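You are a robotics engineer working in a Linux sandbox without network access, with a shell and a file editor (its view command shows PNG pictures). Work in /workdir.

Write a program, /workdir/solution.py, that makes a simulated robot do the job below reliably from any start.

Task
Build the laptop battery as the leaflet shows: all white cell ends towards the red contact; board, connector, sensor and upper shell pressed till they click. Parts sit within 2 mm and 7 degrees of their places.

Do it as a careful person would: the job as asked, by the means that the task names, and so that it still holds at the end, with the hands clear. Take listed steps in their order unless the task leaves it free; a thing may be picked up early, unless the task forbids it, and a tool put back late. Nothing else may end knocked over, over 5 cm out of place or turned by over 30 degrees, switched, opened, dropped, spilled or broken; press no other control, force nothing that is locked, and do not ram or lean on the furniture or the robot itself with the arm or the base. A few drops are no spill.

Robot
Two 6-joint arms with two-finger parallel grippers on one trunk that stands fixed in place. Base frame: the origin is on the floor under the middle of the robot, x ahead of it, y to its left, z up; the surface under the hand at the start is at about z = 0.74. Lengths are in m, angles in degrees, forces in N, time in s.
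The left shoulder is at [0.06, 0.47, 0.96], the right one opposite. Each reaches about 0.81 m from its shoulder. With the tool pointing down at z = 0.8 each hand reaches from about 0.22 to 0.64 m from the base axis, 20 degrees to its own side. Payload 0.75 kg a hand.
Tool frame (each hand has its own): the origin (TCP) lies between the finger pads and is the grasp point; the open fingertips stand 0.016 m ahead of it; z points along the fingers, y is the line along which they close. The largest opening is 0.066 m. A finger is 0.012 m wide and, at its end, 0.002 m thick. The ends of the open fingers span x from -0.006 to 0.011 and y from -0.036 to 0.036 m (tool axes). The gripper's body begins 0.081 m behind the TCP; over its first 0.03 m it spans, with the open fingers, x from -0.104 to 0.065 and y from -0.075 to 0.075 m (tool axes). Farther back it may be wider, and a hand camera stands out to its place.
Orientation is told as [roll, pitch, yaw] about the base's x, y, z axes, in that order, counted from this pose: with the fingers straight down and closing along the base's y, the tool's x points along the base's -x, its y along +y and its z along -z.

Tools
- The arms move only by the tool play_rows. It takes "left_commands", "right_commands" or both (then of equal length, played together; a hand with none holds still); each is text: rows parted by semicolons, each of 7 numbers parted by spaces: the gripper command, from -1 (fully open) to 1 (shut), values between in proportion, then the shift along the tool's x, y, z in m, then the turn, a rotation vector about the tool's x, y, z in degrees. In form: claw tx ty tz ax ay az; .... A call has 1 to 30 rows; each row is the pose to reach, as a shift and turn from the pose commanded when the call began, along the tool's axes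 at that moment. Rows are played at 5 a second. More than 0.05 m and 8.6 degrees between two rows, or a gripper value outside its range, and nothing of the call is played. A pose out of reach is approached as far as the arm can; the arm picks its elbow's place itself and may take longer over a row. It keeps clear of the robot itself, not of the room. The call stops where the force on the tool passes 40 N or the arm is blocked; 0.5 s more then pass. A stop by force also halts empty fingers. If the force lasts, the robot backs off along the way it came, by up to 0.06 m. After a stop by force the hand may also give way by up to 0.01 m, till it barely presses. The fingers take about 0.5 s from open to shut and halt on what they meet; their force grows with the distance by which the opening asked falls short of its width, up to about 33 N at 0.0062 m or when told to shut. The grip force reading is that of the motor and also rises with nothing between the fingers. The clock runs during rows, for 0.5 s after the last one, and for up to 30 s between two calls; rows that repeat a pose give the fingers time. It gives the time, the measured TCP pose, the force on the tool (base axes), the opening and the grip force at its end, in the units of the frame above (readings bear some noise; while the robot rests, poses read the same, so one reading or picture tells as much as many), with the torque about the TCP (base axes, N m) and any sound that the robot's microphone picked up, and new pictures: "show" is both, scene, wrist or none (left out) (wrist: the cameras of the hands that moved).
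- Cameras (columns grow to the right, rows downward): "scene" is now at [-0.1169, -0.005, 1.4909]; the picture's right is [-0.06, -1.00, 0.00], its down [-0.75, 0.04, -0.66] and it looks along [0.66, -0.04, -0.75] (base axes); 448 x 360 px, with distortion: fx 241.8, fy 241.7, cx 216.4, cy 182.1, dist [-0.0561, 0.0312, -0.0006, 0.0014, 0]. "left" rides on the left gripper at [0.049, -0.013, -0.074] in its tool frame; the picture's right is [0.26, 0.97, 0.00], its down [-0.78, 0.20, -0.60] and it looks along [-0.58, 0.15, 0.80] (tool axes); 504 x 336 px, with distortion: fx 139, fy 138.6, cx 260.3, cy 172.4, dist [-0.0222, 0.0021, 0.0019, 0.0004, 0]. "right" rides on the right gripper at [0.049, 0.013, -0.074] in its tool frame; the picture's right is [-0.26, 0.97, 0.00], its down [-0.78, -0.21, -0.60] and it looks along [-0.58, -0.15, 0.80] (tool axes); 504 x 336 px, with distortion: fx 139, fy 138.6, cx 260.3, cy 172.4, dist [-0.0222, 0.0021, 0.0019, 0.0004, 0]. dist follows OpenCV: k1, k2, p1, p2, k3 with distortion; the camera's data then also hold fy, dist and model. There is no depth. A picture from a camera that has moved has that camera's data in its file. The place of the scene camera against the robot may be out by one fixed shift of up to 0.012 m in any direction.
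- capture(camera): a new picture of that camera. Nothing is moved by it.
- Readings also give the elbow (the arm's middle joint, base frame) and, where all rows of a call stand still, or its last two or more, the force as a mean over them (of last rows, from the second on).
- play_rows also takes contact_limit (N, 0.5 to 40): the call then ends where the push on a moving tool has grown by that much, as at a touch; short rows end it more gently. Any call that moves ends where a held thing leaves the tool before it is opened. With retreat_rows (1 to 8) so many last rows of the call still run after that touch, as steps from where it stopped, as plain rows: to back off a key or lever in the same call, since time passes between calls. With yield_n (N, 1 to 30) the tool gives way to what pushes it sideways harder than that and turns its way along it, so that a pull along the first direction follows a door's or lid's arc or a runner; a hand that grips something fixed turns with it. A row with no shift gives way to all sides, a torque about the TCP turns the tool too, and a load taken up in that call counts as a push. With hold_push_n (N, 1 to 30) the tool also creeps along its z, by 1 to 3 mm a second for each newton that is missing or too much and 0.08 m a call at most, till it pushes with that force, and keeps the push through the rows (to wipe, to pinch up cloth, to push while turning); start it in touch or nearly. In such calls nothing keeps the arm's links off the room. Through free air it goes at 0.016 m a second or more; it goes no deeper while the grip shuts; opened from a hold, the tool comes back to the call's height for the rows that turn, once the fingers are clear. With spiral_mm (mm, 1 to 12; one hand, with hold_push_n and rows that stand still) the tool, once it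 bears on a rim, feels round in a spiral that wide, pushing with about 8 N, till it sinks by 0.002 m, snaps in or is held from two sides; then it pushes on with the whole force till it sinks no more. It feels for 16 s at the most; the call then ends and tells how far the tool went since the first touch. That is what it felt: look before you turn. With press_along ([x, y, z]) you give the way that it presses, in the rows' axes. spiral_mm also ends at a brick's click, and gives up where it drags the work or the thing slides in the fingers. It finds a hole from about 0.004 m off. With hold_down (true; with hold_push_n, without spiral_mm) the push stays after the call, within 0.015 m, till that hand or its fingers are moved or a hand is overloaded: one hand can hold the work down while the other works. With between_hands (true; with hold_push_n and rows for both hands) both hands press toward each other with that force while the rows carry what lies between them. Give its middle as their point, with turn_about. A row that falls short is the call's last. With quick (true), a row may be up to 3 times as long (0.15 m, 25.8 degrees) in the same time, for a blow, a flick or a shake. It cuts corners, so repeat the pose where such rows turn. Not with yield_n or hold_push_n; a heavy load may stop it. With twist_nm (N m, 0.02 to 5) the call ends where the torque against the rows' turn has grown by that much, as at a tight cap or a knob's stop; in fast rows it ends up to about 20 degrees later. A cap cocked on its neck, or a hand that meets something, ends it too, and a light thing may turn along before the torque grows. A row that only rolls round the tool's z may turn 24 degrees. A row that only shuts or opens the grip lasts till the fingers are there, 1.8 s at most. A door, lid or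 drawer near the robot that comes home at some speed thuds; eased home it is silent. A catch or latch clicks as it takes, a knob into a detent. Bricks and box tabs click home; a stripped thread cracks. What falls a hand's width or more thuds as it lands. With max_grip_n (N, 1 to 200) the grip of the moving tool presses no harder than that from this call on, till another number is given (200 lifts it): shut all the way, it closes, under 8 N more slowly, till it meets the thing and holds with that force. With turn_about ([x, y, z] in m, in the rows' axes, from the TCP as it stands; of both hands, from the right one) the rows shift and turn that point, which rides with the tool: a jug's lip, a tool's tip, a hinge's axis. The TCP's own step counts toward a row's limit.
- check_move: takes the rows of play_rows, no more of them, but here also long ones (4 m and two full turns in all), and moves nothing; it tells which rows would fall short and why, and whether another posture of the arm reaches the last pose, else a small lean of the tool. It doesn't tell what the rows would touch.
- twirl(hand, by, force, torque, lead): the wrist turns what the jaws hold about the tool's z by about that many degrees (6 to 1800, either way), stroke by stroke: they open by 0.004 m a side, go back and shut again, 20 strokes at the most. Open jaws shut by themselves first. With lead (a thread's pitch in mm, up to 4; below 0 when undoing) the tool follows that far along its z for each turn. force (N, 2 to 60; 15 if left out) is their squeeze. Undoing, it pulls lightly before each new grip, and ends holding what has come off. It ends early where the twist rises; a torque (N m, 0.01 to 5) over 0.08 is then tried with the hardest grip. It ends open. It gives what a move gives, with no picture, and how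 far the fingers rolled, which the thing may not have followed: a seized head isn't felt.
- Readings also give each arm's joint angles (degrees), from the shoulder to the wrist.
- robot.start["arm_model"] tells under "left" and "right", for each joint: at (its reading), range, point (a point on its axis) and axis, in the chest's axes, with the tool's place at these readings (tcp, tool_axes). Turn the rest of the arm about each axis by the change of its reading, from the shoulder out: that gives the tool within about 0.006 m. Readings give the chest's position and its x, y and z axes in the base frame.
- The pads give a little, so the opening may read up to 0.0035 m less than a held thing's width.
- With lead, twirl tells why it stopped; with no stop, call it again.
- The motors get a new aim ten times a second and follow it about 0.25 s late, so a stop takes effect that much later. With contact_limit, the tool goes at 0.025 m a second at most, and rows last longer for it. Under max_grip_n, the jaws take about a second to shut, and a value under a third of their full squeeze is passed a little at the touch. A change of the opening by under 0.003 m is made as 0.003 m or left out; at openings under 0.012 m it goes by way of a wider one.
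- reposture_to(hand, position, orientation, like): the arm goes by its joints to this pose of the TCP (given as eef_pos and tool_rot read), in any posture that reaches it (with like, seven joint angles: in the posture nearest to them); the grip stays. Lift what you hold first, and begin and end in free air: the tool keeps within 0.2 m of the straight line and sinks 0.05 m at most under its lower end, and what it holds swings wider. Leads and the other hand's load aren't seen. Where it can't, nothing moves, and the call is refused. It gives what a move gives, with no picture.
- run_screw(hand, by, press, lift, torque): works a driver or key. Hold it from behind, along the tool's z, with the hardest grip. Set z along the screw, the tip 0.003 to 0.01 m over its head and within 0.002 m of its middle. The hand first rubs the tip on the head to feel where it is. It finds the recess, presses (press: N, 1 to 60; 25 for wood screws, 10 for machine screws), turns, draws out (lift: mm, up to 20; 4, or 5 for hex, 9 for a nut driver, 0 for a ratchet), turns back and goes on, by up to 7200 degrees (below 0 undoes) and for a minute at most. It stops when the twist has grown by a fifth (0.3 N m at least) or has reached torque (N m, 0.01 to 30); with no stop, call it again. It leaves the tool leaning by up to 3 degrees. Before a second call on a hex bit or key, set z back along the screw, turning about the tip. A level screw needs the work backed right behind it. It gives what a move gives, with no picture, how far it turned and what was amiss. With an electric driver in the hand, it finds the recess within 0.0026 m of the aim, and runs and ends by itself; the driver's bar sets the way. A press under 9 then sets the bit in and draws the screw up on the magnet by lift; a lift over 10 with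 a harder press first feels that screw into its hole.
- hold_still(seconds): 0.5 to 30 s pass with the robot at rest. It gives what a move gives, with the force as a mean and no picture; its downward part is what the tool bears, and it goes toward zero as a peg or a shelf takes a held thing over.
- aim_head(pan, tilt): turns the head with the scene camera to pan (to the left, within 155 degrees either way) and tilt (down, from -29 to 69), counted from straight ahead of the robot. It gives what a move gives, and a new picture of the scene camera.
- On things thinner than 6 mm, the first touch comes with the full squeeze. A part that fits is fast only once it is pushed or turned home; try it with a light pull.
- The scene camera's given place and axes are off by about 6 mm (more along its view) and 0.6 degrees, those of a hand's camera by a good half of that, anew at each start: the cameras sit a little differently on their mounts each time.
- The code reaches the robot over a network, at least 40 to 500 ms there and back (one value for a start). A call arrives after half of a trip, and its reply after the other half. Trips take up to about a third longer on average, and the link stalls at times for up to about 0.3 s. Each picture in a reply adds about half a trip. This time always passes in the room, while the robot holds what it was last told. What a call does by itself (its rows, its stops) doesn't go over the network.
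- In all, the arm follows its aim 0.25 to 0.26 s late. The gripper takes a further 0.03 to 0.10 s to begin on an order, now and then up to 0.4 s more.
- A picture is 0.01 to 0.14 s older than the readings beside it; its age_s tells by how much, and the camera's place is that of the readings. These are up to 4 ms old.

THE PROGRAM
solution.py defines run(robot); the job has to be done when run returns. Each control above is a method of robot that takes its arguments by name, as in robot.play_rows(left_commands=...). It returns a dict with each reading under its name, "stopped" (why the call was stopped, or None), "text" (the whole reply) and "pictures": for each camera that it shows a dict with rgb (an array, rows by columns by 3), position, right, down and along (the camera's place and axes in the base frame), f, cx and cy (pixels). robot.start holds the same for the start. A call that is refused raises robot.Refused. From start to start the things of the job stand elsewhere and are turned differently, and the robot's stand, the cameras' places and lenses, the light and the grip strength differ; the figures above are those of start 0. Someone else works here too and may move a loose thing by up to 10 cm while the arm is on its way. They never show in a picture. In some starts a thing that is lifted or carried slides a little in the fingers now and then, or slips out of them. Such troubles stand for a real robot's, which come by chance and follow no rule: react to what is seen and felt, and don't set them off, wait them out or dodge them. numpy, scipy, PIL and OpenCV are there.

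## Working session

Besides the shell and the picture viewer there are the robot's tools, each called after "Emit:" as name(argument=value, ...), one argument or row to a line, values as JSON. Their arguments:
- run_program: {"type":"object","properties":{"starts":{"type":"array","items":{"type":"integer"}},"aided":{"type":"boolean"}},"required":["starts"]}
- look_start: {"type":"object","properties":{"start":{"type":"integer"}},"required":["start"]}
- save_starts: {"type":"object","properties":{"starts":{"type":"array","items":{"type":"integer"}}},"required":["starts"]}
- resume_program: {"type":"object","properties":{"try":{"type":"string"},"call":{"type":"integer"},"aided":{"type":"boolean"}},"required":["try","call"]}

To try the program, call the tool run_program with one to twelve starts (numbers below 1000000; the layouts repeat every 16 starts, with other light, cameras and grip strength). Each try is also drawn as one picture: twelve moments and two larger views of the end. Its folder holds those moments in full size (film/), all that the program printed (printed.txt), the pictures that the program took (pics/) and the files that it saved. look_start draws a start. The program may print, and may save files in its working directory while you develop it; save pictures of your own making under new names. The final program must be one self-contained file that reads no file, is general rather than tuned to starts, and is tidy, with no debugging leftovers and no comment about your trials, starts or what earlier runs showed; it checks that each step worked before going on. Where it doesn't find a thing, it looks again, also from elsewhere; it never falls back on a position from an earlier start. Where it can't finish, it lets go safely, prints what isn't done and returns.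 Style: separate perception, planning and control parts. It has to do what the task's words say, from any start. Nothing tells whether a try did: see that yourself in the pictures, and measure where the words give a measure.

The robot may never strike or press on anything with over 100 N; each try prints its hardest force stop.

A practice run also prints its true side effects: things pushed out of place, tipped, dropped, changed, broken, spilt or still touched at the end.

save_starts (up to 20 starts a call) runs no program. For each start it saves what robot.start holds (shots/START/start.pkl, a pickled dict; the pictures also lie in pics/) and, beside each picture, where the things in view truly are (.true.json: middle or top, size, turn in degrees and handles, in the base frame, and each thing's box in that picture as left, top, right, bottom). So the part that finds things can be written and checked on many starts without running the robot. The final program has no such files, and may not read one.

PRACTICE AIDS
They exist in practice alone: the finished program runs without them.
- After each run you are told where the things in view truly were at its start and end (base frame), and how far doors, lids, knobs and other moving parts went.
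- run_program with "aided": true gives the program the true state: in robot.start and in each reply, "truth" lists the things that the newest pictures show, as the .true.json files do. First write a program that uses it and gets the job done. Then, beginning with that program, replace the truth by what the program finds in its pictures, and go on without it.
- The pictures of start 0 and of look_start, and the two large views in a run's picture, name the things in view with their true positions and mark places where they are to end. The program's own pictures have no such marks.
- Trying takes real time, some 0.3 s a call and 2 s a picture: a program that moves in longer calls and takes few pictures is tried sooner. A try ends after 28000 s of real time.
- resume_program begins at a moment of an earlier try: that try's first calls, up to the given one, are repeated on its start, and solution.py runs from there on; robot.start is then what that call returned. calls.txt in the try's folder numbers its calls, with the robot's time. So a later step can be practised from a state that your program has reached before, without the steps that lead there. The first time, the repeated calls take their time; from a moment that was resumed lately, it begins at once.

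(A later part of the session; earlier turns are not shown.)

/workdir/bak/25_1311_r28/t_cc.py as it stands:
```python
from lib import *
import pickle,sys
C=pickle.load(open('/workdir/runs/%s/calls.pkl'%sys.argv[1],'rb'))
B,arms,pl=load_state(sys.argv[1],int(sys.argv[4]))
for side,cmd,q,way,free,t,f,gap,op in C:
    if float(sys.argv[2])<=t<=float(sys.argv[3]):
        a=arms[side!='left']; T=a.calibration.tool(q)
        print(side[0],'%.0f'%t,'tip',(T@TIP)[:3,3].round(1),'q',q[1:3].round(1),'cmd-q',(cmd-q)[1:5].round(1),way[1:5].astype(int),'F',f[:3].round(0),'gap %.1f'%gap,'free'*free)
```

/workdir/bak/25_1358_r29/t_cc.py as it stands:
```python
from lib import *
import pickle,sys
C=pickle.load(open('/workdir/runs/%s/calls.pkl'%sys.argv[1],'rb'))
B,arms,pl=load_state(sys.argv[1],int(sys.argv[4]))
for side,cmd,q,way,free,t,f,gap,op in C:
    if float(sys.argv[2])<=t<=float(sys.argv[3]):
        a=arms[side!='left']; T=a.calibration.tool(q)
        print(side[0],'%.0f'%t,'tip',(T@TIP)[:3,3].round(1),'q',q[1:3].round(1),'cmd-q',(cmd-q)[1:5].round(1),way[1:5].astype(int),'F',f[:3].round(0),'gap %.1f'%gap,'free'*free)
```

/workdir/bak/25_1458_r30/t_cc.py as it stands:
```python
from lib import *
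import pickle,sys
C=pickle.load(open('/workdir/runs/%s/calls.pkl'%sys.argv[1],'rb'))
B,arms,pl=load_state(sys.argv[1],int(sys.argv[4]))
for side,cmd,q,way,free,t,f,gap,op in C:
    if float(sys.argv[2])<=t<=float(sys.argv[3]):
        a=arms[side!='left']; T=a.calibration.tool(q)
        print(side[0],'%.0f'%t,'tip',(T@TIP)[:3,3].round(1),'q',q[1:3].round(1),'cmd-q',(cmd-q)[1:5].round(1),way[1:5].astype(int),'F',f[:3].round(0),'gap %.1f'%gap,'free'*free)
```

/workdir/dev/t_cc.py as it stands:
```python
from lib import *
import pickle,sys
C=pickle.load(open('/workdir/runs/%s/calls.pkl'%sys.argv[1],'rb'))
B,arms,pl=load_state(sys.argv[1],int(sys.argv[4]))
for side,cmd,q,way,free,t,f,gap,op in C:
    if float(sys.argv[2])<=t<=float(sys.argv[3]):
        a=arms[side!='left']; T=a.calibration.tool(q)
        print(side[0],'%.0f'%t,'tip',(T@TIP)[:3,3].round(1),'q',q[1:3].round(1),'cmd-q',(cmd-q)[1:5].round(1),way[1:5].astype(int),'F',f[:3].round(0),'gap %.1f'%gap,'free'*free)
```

View /workdir/v/a.png

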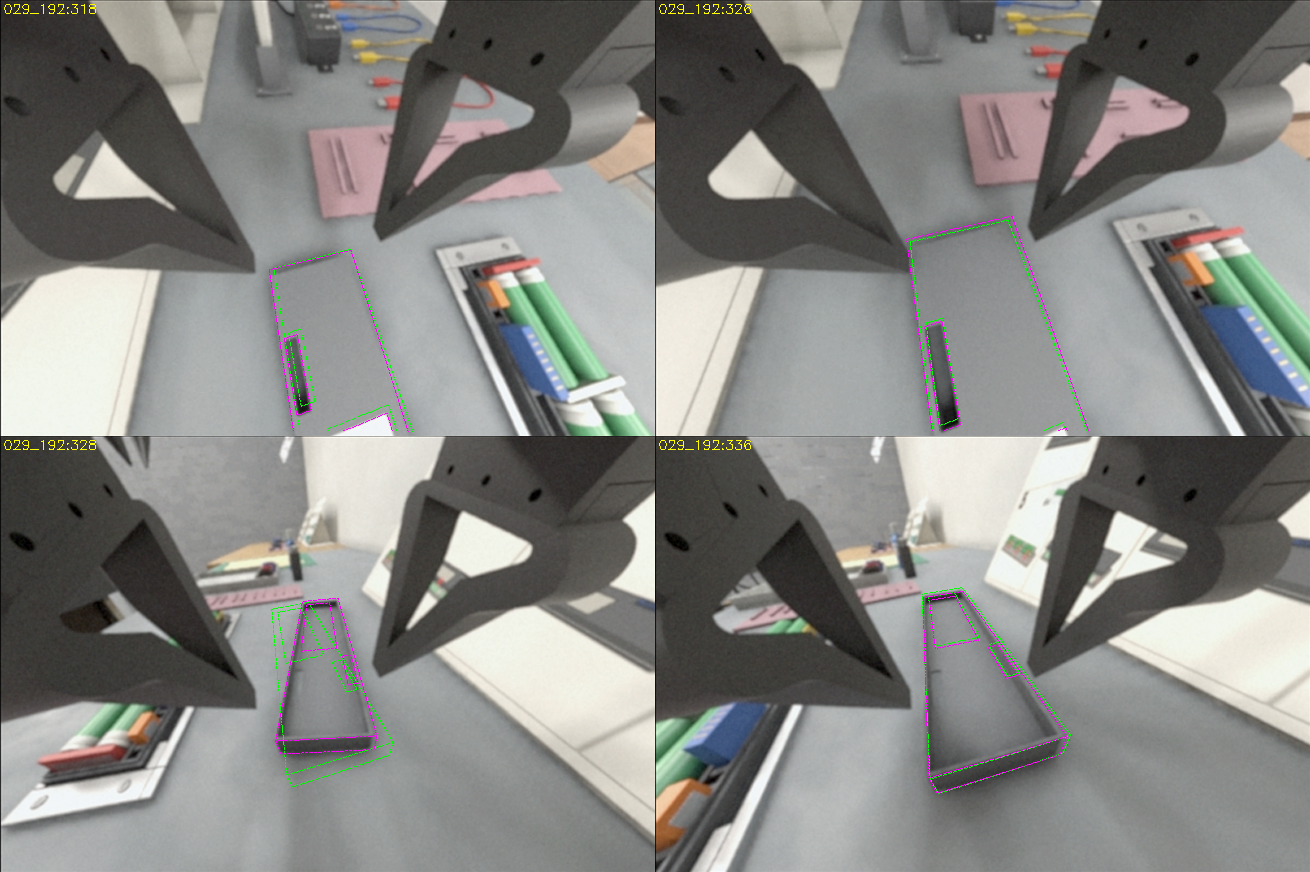

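```bash
cd /workdir; n=$(grep -n "FLIP IT" runs/031_start211/log.txt | cut -d: -f1); tail -n +$n runs/031_start211/log.txt | grep -v "truth\|  window\| creep" | head -90 | cut -c1-190
```

```text
[105 226] === FLIP IT
[106 227]  fit 36 lying upper battery shell agr 0.47 len 555 [3.9 6.9 -0.0 0.8 0.0 1.4] share 0.56 [0.0]
[106 227]  fit 37 lying upper battery shell agr 0.47 len 555 [3.9 6.9 1.2 0.7 0.0 1.4] share 0.56 [0.0]
[106 227]  fit 38 lying upper battery shell agr 0.15 len 752 [12.3 -5.1 0.0 -0.1 0.4 7.2] share -1.14 [0.0]
[106 227]  fit 39 lying upper battery shell agr 0.16 len 671 [7.5 8.6 2.0 0.9 0.3 4.6] share -0.68 [0.0]
[106 227]  fit 40 lying upper battery shell agr 0.12 len 655 [5.7 2.5 1.2 0.8 0.1 6.3] share -0.40 [0.0]
[106 227]  fit 41 lying upper battery shell agr 0.47 len 555 [2.2 -18.0 1.1 0.8 0.1 1.4] share 0.56 [0.0]
[106 227]  fit 42 lying upper battery shell agr 0.13 len 297 [-4.2 3.1 0.7 -0.5 -0.2 3.7] share -0.12 [0.0]
[106 227]  fit 43 lying upper battery shell agr 0.23 len 199 [-6.8 17.2 0.7 -0.9 -0.4 0.9] share 0.00 [0.0]
[114 243]  fit 44 lying upper battery shell agr 0.61 len 544 [0.2 -0.2 -1.4 0.4 -0.1 -0.2] share 0.44 [0.0]
[114 243]  fit 45 lying upper battery shell agr 0.61 len 544 [0.2 -0.2 -0.2 0.4 -0.1 -0.2] share 0.44 [0.0]
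[114 243]  fit 46 lying upper battery shell agr 0.23 len 281 [1.0 9.3 0.3 0.0 0.1 0.2] share -0.43 [0.0]
[114 243]  fit 47 lying upper battery shell agr 0.28 len 393 [0.9 16.3 0.4 0.3 0.1 0.0] share 0.04 [0.0]
[114 243]  fit 48 lying upper battery shell agr 0.35 len 466 [0.5 8.9 0.3 0.7 0.1 -0.1] share 0.53 [0.0]
[114 243]  fit 49 lying upper battery shell agr 0.32 len 655 [-0.1 -7.8 0.6 0.4 -0.1 -0.2] share -0.20 [0.0]
[114 243]  fit 50 lying upper battery shell agr 0.20 len 813 [-0.3 -11.7 0.7 0.6 -0.1 -0.2] share -0.59 [0.0]
[114 243]  fit 51 lying upper battery shell agr 0.15 len 862 [-0.1 -10.1 0.9 0.5 -0.1 -0.2] share -0.92 [0.0]
[118 249]  fit 52 lying upper battery shell agr 0.59 len 1156 [0.1 -0.3 0.0 0.4 -0.1 0.0] share 0.45 [0.0]
[118 249]  fit 53 lying upper battery shell agr 0.59 len 1156 [0.1 -0.2 -0.2 0.4 -0.1 0.0] share 0.45 [0.0]
[121 253] at the grasp left [-0.5 -0.3 0.2]
[122 255] gap 54.9 of 56.0
[123 257]  fit 54 held upper battery shell agr 0.50 len 669 [-1.4 0.1 -0.1 -0.2 0.3 0.1] share 0.01 [0.0]
[125 264]  fit 55 held upper battery shell agr 0.49 len 666 [-0.1 -0.0 -0.0 0.2 0.1 0.0] share 0.62 [0.0]
[128 272]  fit 56 offered upper battery shell agr 0.42 len 1162 [-2.8 1.4 0.7 -0.8 -0.0 -0.2] share 0.77 [0.0]
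[129 274]  fit 57 offered upper battery shell agr 0.43 len 2474 [-0.3 0.1 -0.0 -0.1 -0.2 -0.1] share 0.78 [0.0]
[131 277] at the grasp right [-0.4 0.9 0.5]
[132 278] gap 54.9 of 56.0
[136 287]  fit 58 held upper battery shell agr 0.45 len 1373 [-1.2 -0.0 -0.1 0.3 0.3 -0.2] share 0.79 [0.0]
[145 302]  fit 59 held upper battery shell agr 0.28 len 1375 [0.9 0.2 -1.2 0.0 0.4 0.0] share 0.37 [0.0]
[151 311]  fit 60 lying upper battery shell agr 0.40 len 1185 [6.5 -2.5 9.7 0.1 0.4 -0.4] share -0.01 [0.0]
[151 311]  fit 61 lying upper battery shell agr 0.32 len 1210 [-3.3 1.3 1.8 -0.4 1.8 -0.1] share -0.34 [0.0]
[151 311] flipped True
[151 311] === STEP 13 upper battery shell cpu 56
[151 311] plan upper battery shell 7.8 (right,False) (right,False) [582.1 -245.9 763.3]
[157 325]  fit 62 lying upper battery shell agr 0.26 len 949 [-3.6 2.5 -0.7 -0.8 -0.9 1.1] share -2.28 [0.0 -120.0]
[157 325]  fit 63 lying upper battery shell agr 0.31 len 896 [-6.6 3.8 0.1 -0.2 0.3 1.2] share -2.59 [0.0 -120.0]
[157 325]  fit 64 lying upper battery shell agr 0.24 len 805 [-11.5 7.9 -0.5 0.1 -1.3 -0.2] share -1.98 [-53.9 0.0]
[157 325]  fit 65 lying upper battery shell agr 0.14 len 727 [0.8 8.5 0.4 0.1 -2.1 -2.0] share -3.41 [0.0 -56.0]
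[157 325]  fit 66 lying upper battery shell agr 0.25 len 823 [-0.3 5.1 -0.1 -0.2 0.1 1.2] share -2.31 [0.0 -141.2]
[157 325]  fit 67 lying upper battery shell agr 0.30 len 901 [16.5 7.0 0.4 -0.1 -0.1 1.3] share -2.59 [0.0 -120.0]
[157 325]  fit 68 lying upper battery shell agr 0.31 len 804 [5.6 4.9 0.9 -0.2 -0.4 1.6] share -3.33 [0.0 -118.6]
[157 325]  fit 69 lying upper battery shell agr 0.30 len 740 [4.4 4.2 1.5 -0.2 -1.3 1.9] share -3.09 [0.0 -119.3]
[157 325] TROUBLE the upper battery shell is not where it was seen
[167 344] STOPPED stopped in row 13 (right hand): the force on the tool passed its limit at 68 N (the readings are from after the stop); the commanded pose is now the measured on
[167 344] TROUBLE the right arm was stopped
[171 350] STOPPED stopped in row 7 (right hand): the force on the tool passed its limit at 40 N (the readings are from after the stop); the commanded pose is now the measured one
[173 352] STOPPED stopped in row 3 (right hand): the force on the tool passed its limit at 48 N (the readings are from after the stop); the commanded pose is now the measured one
[173 352] TROUBLE the right arm was stopped
[199 402] found upper battery shell (0.53,460,60,750) (0.34,565,-235,748) (-0.1,490,-312,748) (-0.25,558,-295,748) (-0.25,645,-290,748)
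[199 402] plan upper battery shell 13.7 (right,False) (left,True) [460.0 60.0 749.5]
[200 418]  fit 70 lying upper battery shell agr 0.41 len 1060 [-0.6 -2.0 -0.9 -4.0 4.5 0.4] share 0.14 [0.0 0.0]
[200 418]  fit 71 lying upper battery shell agr 0.41 len 858 [-0.1 2.4 6.9 -1.8 8.8 0.2] share 0.22 [0.0 0.0]
[200 418]  fit 72 lying upper battery shell agr 0.41 len 887 [-0.2 1.8 6.1 -1.9 9.1 0.1] share 0.22 [0.0 0.0]
[200 418]  fit 73 lying upper battery shell agr 0.40 len 920 [-0.1 10.6 2.3 -2.6 5.0 0.1] share 0.19 [0.0 0.0]
[200 418]  fit 74 lying upper battery shell agr 0.34 len 772 [-0.1 0.0 1.9 -0.1 4.0 -0.0] share -0.24 [0.0 0.0]
[200 418]  fit 75 lying upper battery shell agr 0.32 len 660 [-0.1 -12.4 1.0 0.0 1.1 0.0] share -0.51 [0.0 0.0]
[200 418]  fit 76 lying upper battery shell agr 0.28 len 438 [0.5 2.5 1.0 0.0 0.1 -0.3] share -0.76 [0.0 0.0]
[201 423]  fit 77 lying upper battery shell agr 0.36 len 2017 [0.6 0.1 1.5 -3.3 4.0 -0.4] share 0.30 [0.0 0.0]
[208 431] at the grasp right [1.2 0.6 1.1]
[209 433] gap 53.4 of 56.0
[211 436]  fit 78 held upper battery shell agr 0.43 len 1044 [0.9 1.0 5.5 -1.5 -1.3 0.8] share 0.48 [0.0 0.0]
[211 436] plan upper battery shell 12.3 (right,False) (left,True) [457.8 58.9 771.5]
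[213 442]  fit 79 held upper battery shell agr 0.49 len 1027 [1.7 -0.8 3.5 -0.2 -1.4 -0.3] share 0.62 [0.0 0.0]
[213 442] plan upper battery shell 12.4 (right,False) (left,True) [394.9 44.2 953.6]
[214 444]  fit 80 held upper battery shell agr 0.50 len 1024 [0.1 0.0 0.2 0.4 0.1 -0.1] share 0.65 [0.0 0.0]
[216 451]  fit 81 offered upper battery shell agr 0.23 len 702 [-0.7 -2.1 2.2 2.5 4.1 -3.1] share 0.11 [-101.7 0.0]
[217 453] plan upper battery shell 10.2 (right,False) (left,True) [395.3 42.3 955.7]
[219 459]  fit 82 held upper battery shell agr 0.47 len 1024 [0.8 0.3 1.3 0.2 -1.0 0.1] share 0.52 [0.0 -101.7]
[221 466]  fit 83 offered upper battery shell agr 0.23 len 814 [-1.1 -4.9 -0.3 0.5 3.9 -1.7] share 0.16 [0.0 -81.1]
[222 468]  fit 84 offered upper battery shell agr 0.16 len 1772 [-0.9 -0.2 0.1 1.5 0.3 -0.9] share 0.13 [0.0 -129.0]
[229 476] at the grasp left [0.3 0.3 0.6]
[230 478] gap 55.5 of 56.0
[234 486]  fit 85 held upper battery shell agr 0.17 len 980 [-0.2 0.6 1.6 3.5 -1.3 1.1] share 0.29 [0.0 -223.6]
[234 486] plan upper battery shell 2.3 (left,False) [378.5 18.7 923.8]
[236 494]  fit 86 shell left agr 0.16 len 2067 [-0.0 -0.4 0.3 -0.3 -0.2 -0.2]
[236 494]  fit 87 held upper battery shell agr 0.06 len 950 [0.4 -0.2 0.1 -4.2 5.8 -2.2] share -0.90 [0.0]
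[243 503] lid hover [-1.2 -1.2 4.4 -0.4 -1.2 6.6 -1.3 -1.4 8.4 -0.5 -1.5 10.7]
[244 505] lid corner [-6.4 -1.4 -3.5 -2.6 -1.5 0.3 -6.5 -2.4 0.6 -2.8 -2.4 4.4]
[245 506] lid drawn [-1.5 -0.6 -4.3 -1.1 -0.6 1.1 -1.6 -0.8 -0.2 -1.2 -0.8 5.2]
[246 507] lid edge [-0.2 -0.7 -3.6 -0.2 -0.8 -1.0 -0.3 -0.8 0.7 -0.4 -0.8 3.2]
[247 509] lid folded [7.6 10.8 -5.2 9.4 10.8 -1.0 7.6 10.4 -3.6 9.4 10.3 0.5]
[248 510]  fit 88 shell left agr 0.09 len 493 [-0.1 0.5 -0.0 0.2 -0.2 0.0]
[248 510]  fit 89 held upper battery shell agr 0.06 len 952 [-0.9 -0.1 -0.3 0.8 8.2 -0.2] share -4.65 [0.0]
[248 510] lid seen [6.0 12.0 -18.2 8.7 9.1 17.5 6.0 11.2 -17.6 8.7 8.3 18.2]
[249 512] press 6 reads 12 [-0.9 0.7 -1.6]
[250 513] press 8 reads 13 [-0.6 1.2 -2.0]
[251 514] press 10 reads 16 [-1.0 2.5 -2.8]
[252 515] press 12 reads 17 [-1.5 3.4 -3.0]
[253 516] press 14 reads 20 [-1.7 3.8 -3.2]
[254 517] press 16 reads 23 [-1.7 3.9 -3.2]
```

```bash
cd /workdir; cat src/d_find.py | sed -n 95,378p
```

```text
    """A fitted pose, how well tones and edges bear it out, and which other ways round the part may be."""

    @property
    def seen(self):
        if self.kind is LID:
            return self.agreement > 0.3
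        if self.kind is BRIDGE:
            return self.share + 6 * self.agreement > 1.9
        return self.share > 0.15 or self.share > -0.3 and self.agreement > 0.15

    @property
    def glaring(self):
        """The dark contact is shiny: on its rest it may show by its edges alone."""
        return self.kind is MINUS and self.pose[2, 3] > TABLE_Z + 11 and self.agreement > 0.18 and self.share > -0.8

    @property
    def score(self):
        return self.share + 2 * self.agreement


def calibrate_camera(arm, views):
    """Find how the camera truly sits on the hand, from the fingers in its pictures."""
    def sight(view):
        return view, lambda x: fingers(view.pose @ inv(arm.mount @ from_vector(x)), view.gap), ()

    fit = Fit([sight(view) for view in views], [3, 3, 9, 0.35, 0.35, 0.35]).search().search((1.6, 0.8), 300).refine()
    trace_fit("mount " + arm.side, fit)  #dev
    arm.mount = arm.mount @ from_vector(fit.x)


class Bench:
    """The lower shell in its nest, which all positions are told against, the parts and the rest."""

    def __init__(self):
        self.shell, self.play, self.clutter = None, np.zeros(3), None
        self.parts, self.decoys, self.last_seen, self.handled = [], [], {}, set()

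    def seat(self, place):
        return self.shell @ place

    def seat_part(self, part, place):
        part.place, part.lying = place, self.seat(place)

    def nest(self, play):
        return self.shell @ from_vector([play[0], play[1], 0, 0, 0, play[2]])

    @property
    def fixture(self):
        return [(SHELL, self.shell), (NEST, self.nest(self.play))]

    def over_shell(self, points):
        return (np.abs(apply(inv(self.shell), points)[..., :2]) < (36, 125)).all(-1)

    def in_shell(self, part):
        return self.over_shell(part.pose[:3, 3])

    def flat_pose(self, part):
        """How a part lies if it lies flat on the table or a rest; None where the ground is uneven."""
        T, cloud, clutter = part.levelled(), part.kind.cloud, self.clutter
        if self.in_shell(part) or clearance(apply(T, cloud), self.fixture) < 0:
            return None
        on_table = clutter.at(clutter.ground, apply(T, cloud)).max() < TABLE_Z + 2.5
        on_rest = clutter.at(clutter.ground, apply(T, 0.4 * cloud)).min() > TABLE_Z + 5
        T[2, 3] = TABLE_Z + REST_HEIGHT * on_rest + part.kind.height(T)
        return T if on_table or on_rest else None

    def solids(self, but=None):
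        """What stands in the way of a hand; the shell is told in full for a part that lies in it."""
        fine = but and not but.holder and self.in_shell(but)
        shell = self.fixture if fine else [(SHELL_SOLID, self.shell)]
        return shell + [(TRUNK, UPRIGHT)] + [(part.kind.solid, part.lying) for part in self.parts
                                             if part is not but and not part.holder]

    def around(self, view, but=None):
        """The bodies that may hide something in a hand's picture, or lie behind it."""
        return view.hand + [(part.kind.shape, part.pose) for part in self.parts if part is not but]

    def liking(self, kind, laid_out, points, on_rest):
        """How likely a part is at some points: near the shell, but in it only if it has been in a hand;
        near where it was; and contacts on their rest."""
        def beyond(spot, radius):
            return (np.linalg.norm((points - spot)[..., :2], axis=-1) - radius).clip(0) / 200

        lost = [beyond(spot, 120).clip(max=0.3) for spot in self.last_seen.get(kind, [])]
        return (0.4 * on_rest * (laid_out and kind in CONTACTS)
                - 0.6 * self.over_shell(points) * (kind not in self.handled)
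                - beyond(self.shell[:3, 3], 370) - (np.min(lost, 0) if lost else 0))

    def candidates(self, survey, kind, laid_out):
        """Scores and poses for the missing parts of a kind, the best first.
        What has been mistaken for one counts less."""
        missing, liking = len(kind.places) - len(self.of_kind(kind)), functools.partial(self.liking, kind, laid_out)
        found = [(score - 0.2 * sum(k is kind and distance(T, D)[0] < 15 for k, D in self.decoys), T)
                 for mark in kind.marks[:1 if laid_out else 2] if missing
                 for score, T in survey.find(kind, mark, missing + 5, liking)]
        return sorted(found, key=lambda one: -one[0])

    def take_stock(self, views, kinds, laid_out):
        """Find the parts that are missing in the list, as they are laid out or as they may have fallen.
        The contacts are laid out close together."""
        listed = [(part.kind.shape, part.pose) for part in self.parts]
        if laid_out:
            survey = Survey(views, listed + [(SHELL_SOLID, self.shell)])
        else:
            survey = Survey(views, [], listed + self.fixture) if LID in kinds else Survey(views, listed, self.fixture)
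        found = {kind: self.candidates(survey, kind, laid_out) for kind in kinds}
        if found.keys() >= {*CONTACTS}:
            hub = np.median([T[:3, 3] for kind in CONTACTS for _, T in found[kind][:len(kind.places)]], 0)
            for kind in CONTACTS:
                found[kind].sort(key=lambda one: 0.5 * (np.linalg.norm(one[1][:3, 3] - hub) > 95) - one[0])
        for kind in kinds:
            note("found", kind.name, [(round(s, 2), *T[:3, 3].round()) for s, T in found[kind][:len(kind.places) + 4]])  #dev
            for score, T in found[kind]:
                taken = [one for one in self.parts
                         if one.kind is kind or one.confirmed and {kind, one.kind} < {*CONTACTS}]
                if (score > 0.1 and len(self.of_kind(kind)) < len(kind.places)
                        and all(distance(T, one.pose)[0] > 14 for one in taken)):
                    self.parts.append(Part(kind, T))
                    self.parts[-1].confirmed, self.parts[-1].shaky = score > 0.75, not laid_out
        self.clutter = self.clutter or survey.clutter(self.solids())

    def unseen(self, parts, views):
        """Those of some seated parts whose colour does not show in their places."""
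        def shown(part):
            half = part.kind.half
            top = apply(part.lying, level(np.linspace(-3, 3, 7), np.linspace(-0.6, 0.6, 9) * half[1], half[2] - 1))
            return survey.plan(part.kind.marks[0].colour, top).mean(1).max()

        survey = Survey(views, [])
        note("inspect", [(part.kind.name[:7], round(shown(part), 2)) for part in parts])  #dev
        return [part for part in parts if shown(part) < 0.1]

    def of_kind(self, kind):
        return [part for part in self.parts if part.kind is kind]

    def calibrate(self, arm, views):
        """Calibrate an arm afresh by its pictures of the shell, the plainest first; give the share that do not fit."""
        arm.calibration, missed = Calibration(arm.chain), views
        for wide, least in (True, 0.33), (True, 0.3), (True, 0.25), (False, 0.2):
            missed = [view for view in missed if not self.register(view, wide, least)]
        return len(missed) / len(views)

    def fit_shell(self, view, wide=False):
        """Fit the shell and its nest to a hand's picture; the first six numbers tell how far out the arm is."""
        tool, doubt = view.arm.place(view).tool, view.arm.calibration.doubt()

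        def place(x):
            back = about(tool, -doubt @ x[:6])
            return [(SHELL, back @ self.shell), (NEST, back @ self.nest(self.play + x[6:]))]

        fit = Fit([(view, place, self.around(view))], [1] * 6 + [0.3, 0.3, 0.1], reach=330.0 if wide else 240.0)
        if wide:
            fit.search((6.0, 3.0, 1.6), 4000)
        fit.search((1.6, 0.8), 300).refine()
        trace_fit("shell " + view.arm.side, fit)  #dev
        return fit

    def shell_lifted(self, view):
        return np.linalg.norm(self.fit_shell(view).x[:6]) > 3.3

    def register(self, view, wide=False, least=0.2):
        """Correct an arm's calibration by the shell in one of its pictures, and tell whether that fits well enough."""
        arm, fit = view.arm, self.fit_shell(view, wide)
        if fit.agreement < least or fit.length < 300:
            return False
        doubt = arm.calibration.doubt()
        found = np.linalg.solve(doubt, to_vector(inv(from_vector(-doubt @ fit.x[:6]))))
        floor = np.linalg.inv(doubt) * 0.05
        covariance = np.linalg.inv(np.eye(6) + np.linalg.inv(4 * fit.covariance[:6, :6] + floor @ floor.T))
        arm.calibration.learn(found, covariance)
        self.play = (self.play + fit.x[6:]).clip(-1.5, 1.5)
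        arm.place(view)
        return True

    def follow(self, part, views, spread, bodies):
        """Fit bodies(x, twin), of which the first is the part, and weigh which way round it is."""
        def fitted(twin, x=None):
            sights = [(view, lambda x: bodies(x, twin), self.around(view, part) + self.fixture)
                      for view in views]
            fit = Fit(sights, spread, x)
            (fit.search(swarm=600) if x is None else fit).refine()
            body, *beside = bodies(fit.x, twin)
            evidence, share = likeness(views[-1], body, beside + sights[-1][2], 0.7) or (0.0, 0.0)
            seen_as = views[-1], body[1], beside + sights[-1][2]
            if part.kind is CONNECTOR:
                evidence = pins_seen(*seen_as)
            elif part.kind is LID:
                evidence = 120 * window_seen(*seen_as) + 150 * label_seen(*seen_as)
            elif part.kind is CELL:
                evidence = 600 * fit.agreement + 120 * share
            return fit, body[1], evidence, share

        fits = [fitted(UPRIGHT)]
        fits += [fitted(twin, None if part.kind is CELL else fits[0][0].x) for twin in part.twins[1:]]
        evidence = part.evidence + [evidence for _, _, evidence, _ in fits]
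        order = np.argsort(-evidence, kind="stable")
        order = order[evidence[order] > evidence.max() - 150]
        fit, T, _, share = fits[order[0]]
        tag = trace_tag()  #dev
        trace_fit("%s %s" % (tag, part.kind.name), fit, "share %.2f" % share, evidence - evidence.max())  #dev
        twins = inv(part.twins[order[0]]) @ part.twins[order]
        found = Sighting(part.kind, T, share, fit.agreement, twins, evidence[order])
        trace_case(self, part, views, spread, bodies, tag, T, found.seen)  #dev
        return found

    def locate(self, part, views, spread):
        """Fit a part that lies free to pictures of it, and tell whether it is there. Most likely it lies flat.
        It may have fallen over, and a long one may have been pushed along its length."""
        kind, outside, rough = part.kind, not self.in_shell(part), spread[0] > 5
        if kind is MINUS and outside:
            views = [without_rests(view) for view in views]
        if kind is LID or kind in CONTACTS and outside:
            spread = np.minimum(spread, (20, 20, 2.5, 1, 1 if outside else 4, 20))

        def fitted(start, spread):
            return self.follow(part, views, spread, lambda x, twin: [
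                (kind.shape, about(shift(start[:3, 3]), x) @ start @ twin)])

        start, flat = part.at_rest(), self.flat_pose(part)
        found = fitted(start, spread)
        if flat is not None:
            start, spread = flat, np.minimum(spread, (20, 20, 1.2, 1, 1, 20))
            level = fitted(start, spread)
            found = level if level.score > found.score - 0.2 else found
        if found.score < 1.7 and kind.half[1] > 30 and rough and (kind is LID or outside):
            step, count = min(0.4 * kind.half[1], 25), 3 if kind is LID else 2
            pushed = max((fitted(start @ shift(0, k * step, 0), spread) for k in range(-count, count + 1) if k),
                         key=lambda sighting: sighting.score)
            found = pushed if pushed.score > found.score + 0.2 and pushed.agreement > found.agreement else found
        for start in part.toppled() if outside and (part.shaky or rough) else ():
            fallen = fitted(start, (6, 6, 3, 1, 1, 10))
            if fallen.share > 0.3 and fallen.agreement > found.agreement and fallen.score > found.score + 0.1:
                found = fallen
        seen = found.seen and (part.confirmed or found.score > min(1.5 * part.kind.plain, 0.6))
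        seen = seen or outside and part.tries < 2 and found.glaring
        if kind is LID and wrong_way_up(views[-1], found.pose, self.around(views[-1], part)):
            return False
        if seen:
            part.lying, part.twins, part.evidence, part.shaky = found.pose, found.twins, found.evidence, False
            part.lying = part.lying if self.in_shell(part) else part.at_rest()
            part.confirmed |= found.score > 1
        return seen

    def locate_held(self, part, view, spread):
        """Fit the way in which a part sits in the fingers; the spread is told at their tips."""
        def bodies(x, twin):
            return [(part.kind.shape, view.tool @ about(TIP, x) @ part.in_hand @ twin)]

        found = self.follow(part, [view], spread, bodies)
        part.in_hand, part.twins, part.evidence = inv(view.tool) @ found.pose, found.twins, found.evidence

    def locate_offered(self, part, views, spread):
        """Where the taking arm, by its own calibration, sees a part that the other hand holds;
        the spread is told along the taker's axes. A thin part seen edge-on fits in several places side by side."""
        start, axes = part.lying, views[-1].tool[:3, :3]

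        def fitted(aside):
            def bodies(x, twin):
                T = shift(aside * axes[:, 1]) @ about(pose(axes, start[:3, 3]), x[:6]) @ start
                held = inv(about(TIP, x[6:]) @ part.in_hand)
                return [(part.kind.shape, T @ twin)] + fingers(T @ held, part.holder.gap + 1)

            return self.follow(part, views, np.r_[spread, 0.7, 0.3, 0.7, 2, 2, 1], bodies)

        found = max(map(fitted, (0, -3, 3) if part.kind is BOARD else (0,)), key=lambda sighting: sighting.score)
        part.in_hand = part.in_hand @ min(part.twins, key=lambda twin: distance(start @ twin, found.pose)[1])
        part.lying, part.twins, part.evidence = found.pose, found.twins, found.evidence

    def lose(self, part):
        """Strike a part from the list: it is not where or what it was thought to be."""
        if part.holder or part.confirmed:
            self.last_seen.setdefault(part.kind, []).insert(0, part.pose[:3, 3])
        if part.width:
            self.handled.add(part.kind)
        self.decoys += [] if part.holder else [(part.kind, part.lying)]
        self.parts.remove(part)
        part.holder = None

    def offset(self, part, place):
        """How far the ends of a part are from where they belong: aside, along and up."""
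        seat = self.seat(place)
        ends = np.outer((-1, 1), part.kind.half[1] * Y)
        offsets = [apply(inv(seat) @ part.pose @ spin, ends) - ends for spin in part.kind.alike[:2]]
        return min(offsets, key=np.linalg.norm)
```

```bash
cd /workdir; awk '/^\[157 /,/^\[175 /' runs/031_start211/log.txt | grep -v " fit\|truth\|window" | cut -c1-250; dev/py dev/t_cc.py 031_start211 325 356 13
```

```text
[157 325] TROUBLE the upper battery shell is not where it was seen
[161 334] creep [0.2 -0.6 -0.8]
[164 338] creep [1.3 -3.6 0.3]
[165 340] creep [2.8 -7.7 -0.8]
[167 344] STOPPED stopped in row 13 (right hand): the force on the tool passed its limit at 68 N (the readings are from after the stop); the commanded pose is now the measured on
[167 344] TROUBLE the right arm was stopped
[171 350] STOPPED stopped in row 7 (right hand): the force on the tool passed its limit at 40 N (the readings are from after the stop); the commanded pose is now the measured one
[173 352] STOPPED stopped in row 3 (right hand): the force on the tool passed its limit at 48 N (the readings are from after the stop); the commanded pose is now the measured one
[173 352] TROUBLE the right arm was stopped
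[186 376] creep [-1.3 -0.7 -0.9]
[187 377] creep [-1.5 -0.1 0.1]
[192 388] creep [-0.7 -1.7 0.6]
[199 402] found upper battery shell (0.53,460,60,750) (0.34,565,-235,748) (-0.1,490,-312,748) (-0.25,558,-295,748) (-0.25,645,-290,748)
[199 402] plan upper battery shell 13.7 (right,False) (left,True) [460.0 60.0 749.5]
[208 431] at the grasp right [1.2 0.6 1.1]
[209 433] gap 53.4 of 56.0
[211 436] plan upper battery shell 12.3 (right,False) (left,True) [457.8 58.9 771.5]
[213 442] plan upper battery shell 12.4 (right,False) (left,True) [394.9 44.2 953.6]
[217 453] plan upper battery shell 10.2 (right,False) (left,True) [395.3 42.3 955.7]
[229 476] at the grasp left [0.3 0.3 0.6]
[230 478] gap 55.5 of 56.0
[234 486] plan upper battery shell 2.3 (left,False) [378.5 18.7 923.8]
[243 503] lid hover [-1.2 -1.2 4.4 -0.4 -1.2 6.6 -1.3 -1.4 8.4 -0.5 -1.5 10.7]
[244 505] lid corner [-6.4 -1.4 -3.5 -2.6 -1.5 0.3 -6.5 -2.4 0.6 -2.8 -2.4 4.4]
[245 506] lid drawn [-1.5 -0.6 -4.3 -1.1 -0.6 1.1 -1.6 -0.8 -0.2 -1.2 -0.8 5.2]
[246 507] lid edge [-0.2 -0.7 -3.6 -0.2 -0.8 -1.0 -0.3 -0.8 0.7 -0.4 -0.8 3.2]
[247 509] lid folded [7.6 10.8 -5.2 9.4 10.8 -1.0 7.6 10.4 -3.6 9.4 10.3 0.5]
[248 510] lid seen [6.0 12.0 -18.2 8.7 9.1 17.5 6.0 11.2 -17.6 8.7 8.3 18.2]
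[249 512] press 6 reads 12 [-0.9 0.7 -1.6]
[250 513] press 8 reads 13 [-0.6 1.2 -2.0]
[251 514] press 10 reads 16 [-1.0 2.5 -2.8]
[252 515] press 12 reads 17 [-1.5 3.4 -3.0]
[253 516] press 14 reads 20 [-1.7 3.8 -3.2]
[254 517] press 16 reads 23 [-1.7 3.9 -3.2]
[255 518] press 18 reads 24 [-2.0 4.8 -4.0]
[256 519] press 20 reads 29 [-2.0 5.0 -4.1]
[257 520] press 22 reads 28 [-2.3 5.7 -4.8]
[257 520] lid pressed [-1.8 21.7 -30.6 14.6 15.4 19.2 -2.2 16.7 -27.2 14.3 10.5 22.5]
[263 528] lid hover [-0.4 -1.1 5.1 -0.5 -1.1 7.8 -0.5 -1.1 9.2 -0.7 -1.1 11.8]
[264 529] lid corner [-2.5 -0.6 -2.0 -1.6 -0.6 1.1 -2.7 -0.9 1.9 -1.7 -0.9 5.0]
[265 531] lid drawn [0.6 -0.1 -4.0 -1.3 -0.2 0.9 0.5 0.2 -0.3 -1.4 0.2 4.5]
[266 532] lid edge [0.1 -0.2 -2.4 -0.6 -0.3 -0.9 -0.1 -0.1 1.7 -0.7 -0.1 3.1]
[267 534] lid folded [-4.0 -0.1 -5.2 -0.5 -0.1 -1.6 -4.0 -1.0 -4.5 -0.5 -1.0 -0.8]
[268 535] lid seen [-7.4 0.2 -15.1 -5.9 -0.4 1.6 -7.5 -0.3 -13.5 -6.0 -0.9 3.2]
[269 537] press 6 reads 11 [-0.2 0.1 -0.3]
[270 538] press 8 reads 13 [-0.4 0.2 -0.4]
[271 539] press 10 reads 15 [-0.9 0.4 -0.6]
[272 540] press 12 reads 19 [-0.9 0.5 -1.0]
[273 541] press 14 reads 20 [-1.1 0.9 -1.3]
[274 542] press 16 reads 22 [-1.6 2.1 -3.9]
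[275 543] press 18 reads 23 [-1.7 2.1 -4.0]
[276 544] press 20 reads 26 [-1.8 2.1 -3.9]
[277 545] press 22 reads 32 [-1.8 2.1 -4.0]
[278 546] press 24 reads 33 [-1.8 2.1 -4.0]
[279 547] press 26 reads 34 [-1.8 2.2 -4.1]
[279 547] lid pressed [-12.9 5.2 -27.3 -2.1 2.6 4.9 -13.1 1.9 -23.2 -2.4 -0.7 9.1]
[281 550] lid hover [-2.6 -1.4 3.3 -1.8 -1.5 6.7 -2.7 -1.7 6.8 -1.9 -1.7 10.2]
[282 552] lid corner [-3.6 -0.1 -4.2 -2.5 -0.2 -0.1 -3.7 -0.5 -0.4 -2.7 -0.5 3.7]
[283 553] lid drawn [0.8 3.2 -4.5 -0.6 3.1 1.2 0.7 3.4 -0.7 -0.8 3.4 5.0]
[284 555] lid edge [1.6 2.6 -5.6 0.3 2.6 -1.7 1.4 2.9 -1.5 0.2 2.8 2.4]
[285 556] lid folded [-3.0 2.6 -9.9 1.0 2.5 -3.8 -3.0 1.6 -9.1 1.0 1.5 -3.1]
[286 558] lid seen [-11.9 1.9 -7.9 -1.7 1.6 -7.7 -12.0 -0.7 -9.3 -1.8 -0.9 -9.1]
[287 560] press 6 reads 15 [-0.7 -0.2 -1.0]
[288 561] press 8 reads 17 [-0.8 -0.1 -1.1]
[289 562] press 10 reads 18 [-0.9 -0.1 -1.1]
[290 563] press 12 reads 20 [-1.1 -0.0 -1.2]
[291 564] press 14 reads 23 [-1.3 0.1 -1.3]
[292 565] press 16 reads 24 [-1.8 0.2 -1.5]
[293 566] press 18 reads 28 [-1.8 0.2 -1.5]
[294 567] press 20 reads 29 [-1.8 0.2 -1.6]
[295 568] press 22 reads 33 [-1.8 0.2 -1.6]
[295 568] lid pressed [-15.8 3.4 -16.2 -0.4 2.5 -2.8 -16.0 -0.4 -16.2 -0.6 -1.3 -2.8]
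[302 584] creep [0.2 0.5 0.2]
[303 585] creep [0.9 0.3 0.1]
[313 623] review upper battery shell [0.0 0.0 2.0 0.0 0.0 2.0] False
[313 623] TROUBLE the upper battery shell is not in its place
[329 670] creep [-0.3 -0.3 -1.1]
[336 685] found upper battery shell (0.69,580,-235,748) (-0.05,610,-280,748) (-0.21,470,55,750) (-0.26,578,-270,748) (-0.28,530,-282,748)
[336 685] plan upper battery shell 11.8 (right,False) (left,True) [580.0 -235.0 747.5]
[339 703] creep [1.4 0.4 1.7]
[340 704] creep [1.0 0.2 -0.1]
[341 705] creep [0.3 -0.9 0.2]
[342 706] creep [1.0 -1.3 0.3]
[343 707] creep [1.3 -1.2 1.1]
[344 709] TROUBLE the upper battery shell is not where it was seen
[350 724] creep [0.1 0.2 -0.3]
[351 726] creep [-1.2 -1.5 -0.3]
[370 774] found upper battery shell (0.16,562,-242,748) (-0.18,468,55,750) (-0.2,565,-288,748) (-0.2,492,-312,748) (-0.23,374,151,748)
[370 774] plan upper battery shell 11.7 (right,False) (left,True) [562.5 -242.5 747.5]
[373 793] creep [-0.0 -0.6 -0.1]
[374 794] creep [1.1 -0.6 1.3]
[375 795] creep [0.7 -0.9 1.0]
[376 796] creep [0.9 -1.2 1.1]
[377 797] creep [1.3 -1.3 1.3]
[379 802] creep [-0.0 -1.5 -0.1]
[380 803] creep [1.6 -1.5 0.6]
[381 804] creep [0.1 -1.6 0.5]
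[382 805] TROUBLE the upper battery shell is not where it was seen
[406 872] found upper battery shell (-0.01,580,-232,748) (-0.03,448,168,759) (-0.14,468,55,750) (-0.22,498,-312,748) (-0.23,552,-285,748)
[425 937] found upper battery shell (0.32,468,55,750) (0.28,565,-245,748) (-0.12,610,-280,748) (-0.18,756,264,748) (-0.19,488,-312,748)
[425 937] plan upper battery shell 11.1 (left,False) (left,False) (right,True) [467.5 55.0 749.5]
[426 957] TROUBLE the upper battery shell is not where it was seen
[428 964] ERROR Traceback (most recent call last):
  File "solution.py", line 2859, in run
    job.work()
    ~~~~~~~~^^
  File "solution.py", line 3028, in work
    job.take_steps(job.steps[-1:])
    ~~~~~~~~~~~~~~^^^^^^^^^^^^^^^^
  File "solution.py", line 2839, in take_steps

[429 968] real 1613 cpu 154
r 328 tip [ 557.9 -248.9  807.9] q [45.2 65.7] cmd-q [-1.9 -0.7  0.   0.2] [-1  1  1 -1] F [11.  5. -5.] gap 65.1 free
r 330 tip [ 559.4 -248.   848.6] q [42.4 62.6] cmd-q [-2.3 -0.6 -0.   0.1] [-1 -1  1  1] F [ 2.  2. -6.] gap 65.1 
r 333 tip [ 577.4 -192.1  840.8] q [37.  79.1] cmd-q [-2.  -0.1 -0.1 -0.4] [-1  1 -1 -1] F [13.  9. -3.] gap 65.1 free
r 334 tip [ 577.8 -192.5  834.4] q [37.5 79.6] cmd-q [-0.1 -0.2 -0.4 -0.2] [ 1  1 -1 -1] F [1. 0. 4.] gap 65.1 
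r 335 tip [ 576.6 -193.3  832.3] q [37.5 80. ] cmd-q [-0.1 -0.5 -0.4  0.2] [ 1  1 -1  1] F [-2. -2.  3.] gap 65.1 free
r 338 tip [ 632.5 -227.8  842.7] q [46.9 58.3] cmd-q [ 0.1 -0.4  0.1  0. ] [ 1  1  1 -1] F [3. 3. 7.] gap 64.5 free
r 338 tip [ 632.3 -228.3  831.8] q [47.8 58.8] cmd-q [-0.1 -0.3  0.2 -0.1] [ 1  1  1 -1] F [2. 2. 5.] gap 64.5 
r 340 tip [ 632.  -228.3  822.2] q [48.5 59.4] cmd-q [-0.  -0.4 -0.3 -0. ] [ 1  1  1 -1] F [1. 3. 6.] gap 64.5 
r 341 tip [ 631.7 -228.1  821.2] q [48.6 59.4] cmd-q [-0.1 -0.4 -0.5  0.3] [ 1  1 -1  1] F [-2.  3.  4.] gap 64.2 free
r 344 tip [ 634.9 -258.9  845.1] q [50.8 48.4] cmd-q [-0.3  0.2 -5.4  9.8] [ 1  1 -1 -1] F [ 7.  3. -1.] gap 64.8 free
r 348 tip [ 636.  -259.1  844.9] q [50.7 48.5] cmd-q [-1.2 -0.6 -0.1  0.2] [0 0 0 0] F [-2. -0. -1.] gap 65.4 free
r 350 tip [ 633.1 -259.4  851.9] q [50.7 47. ] cmd-q [-5.7 -0.5 -0.3  2.1] [-1 -1  0  1] F [20.  6.  3.] gap 65.1 
r 352 tip [ 626.  -256.7  857.5] q [48.6 50. ] cmd-q [-69.5  68.9  -5.3   9. ] [-1  1 -1  1] F [-10.  -2.  -1.] gap 65.1 free
r 355 tip [ 627.6 -259.2  858.3] q [48.6 49.9] cmd-q [-1.  -0.8 -0.1  0.1] [0 0 0 0] F [-4.  0. -1.] gap 65.4 free
```

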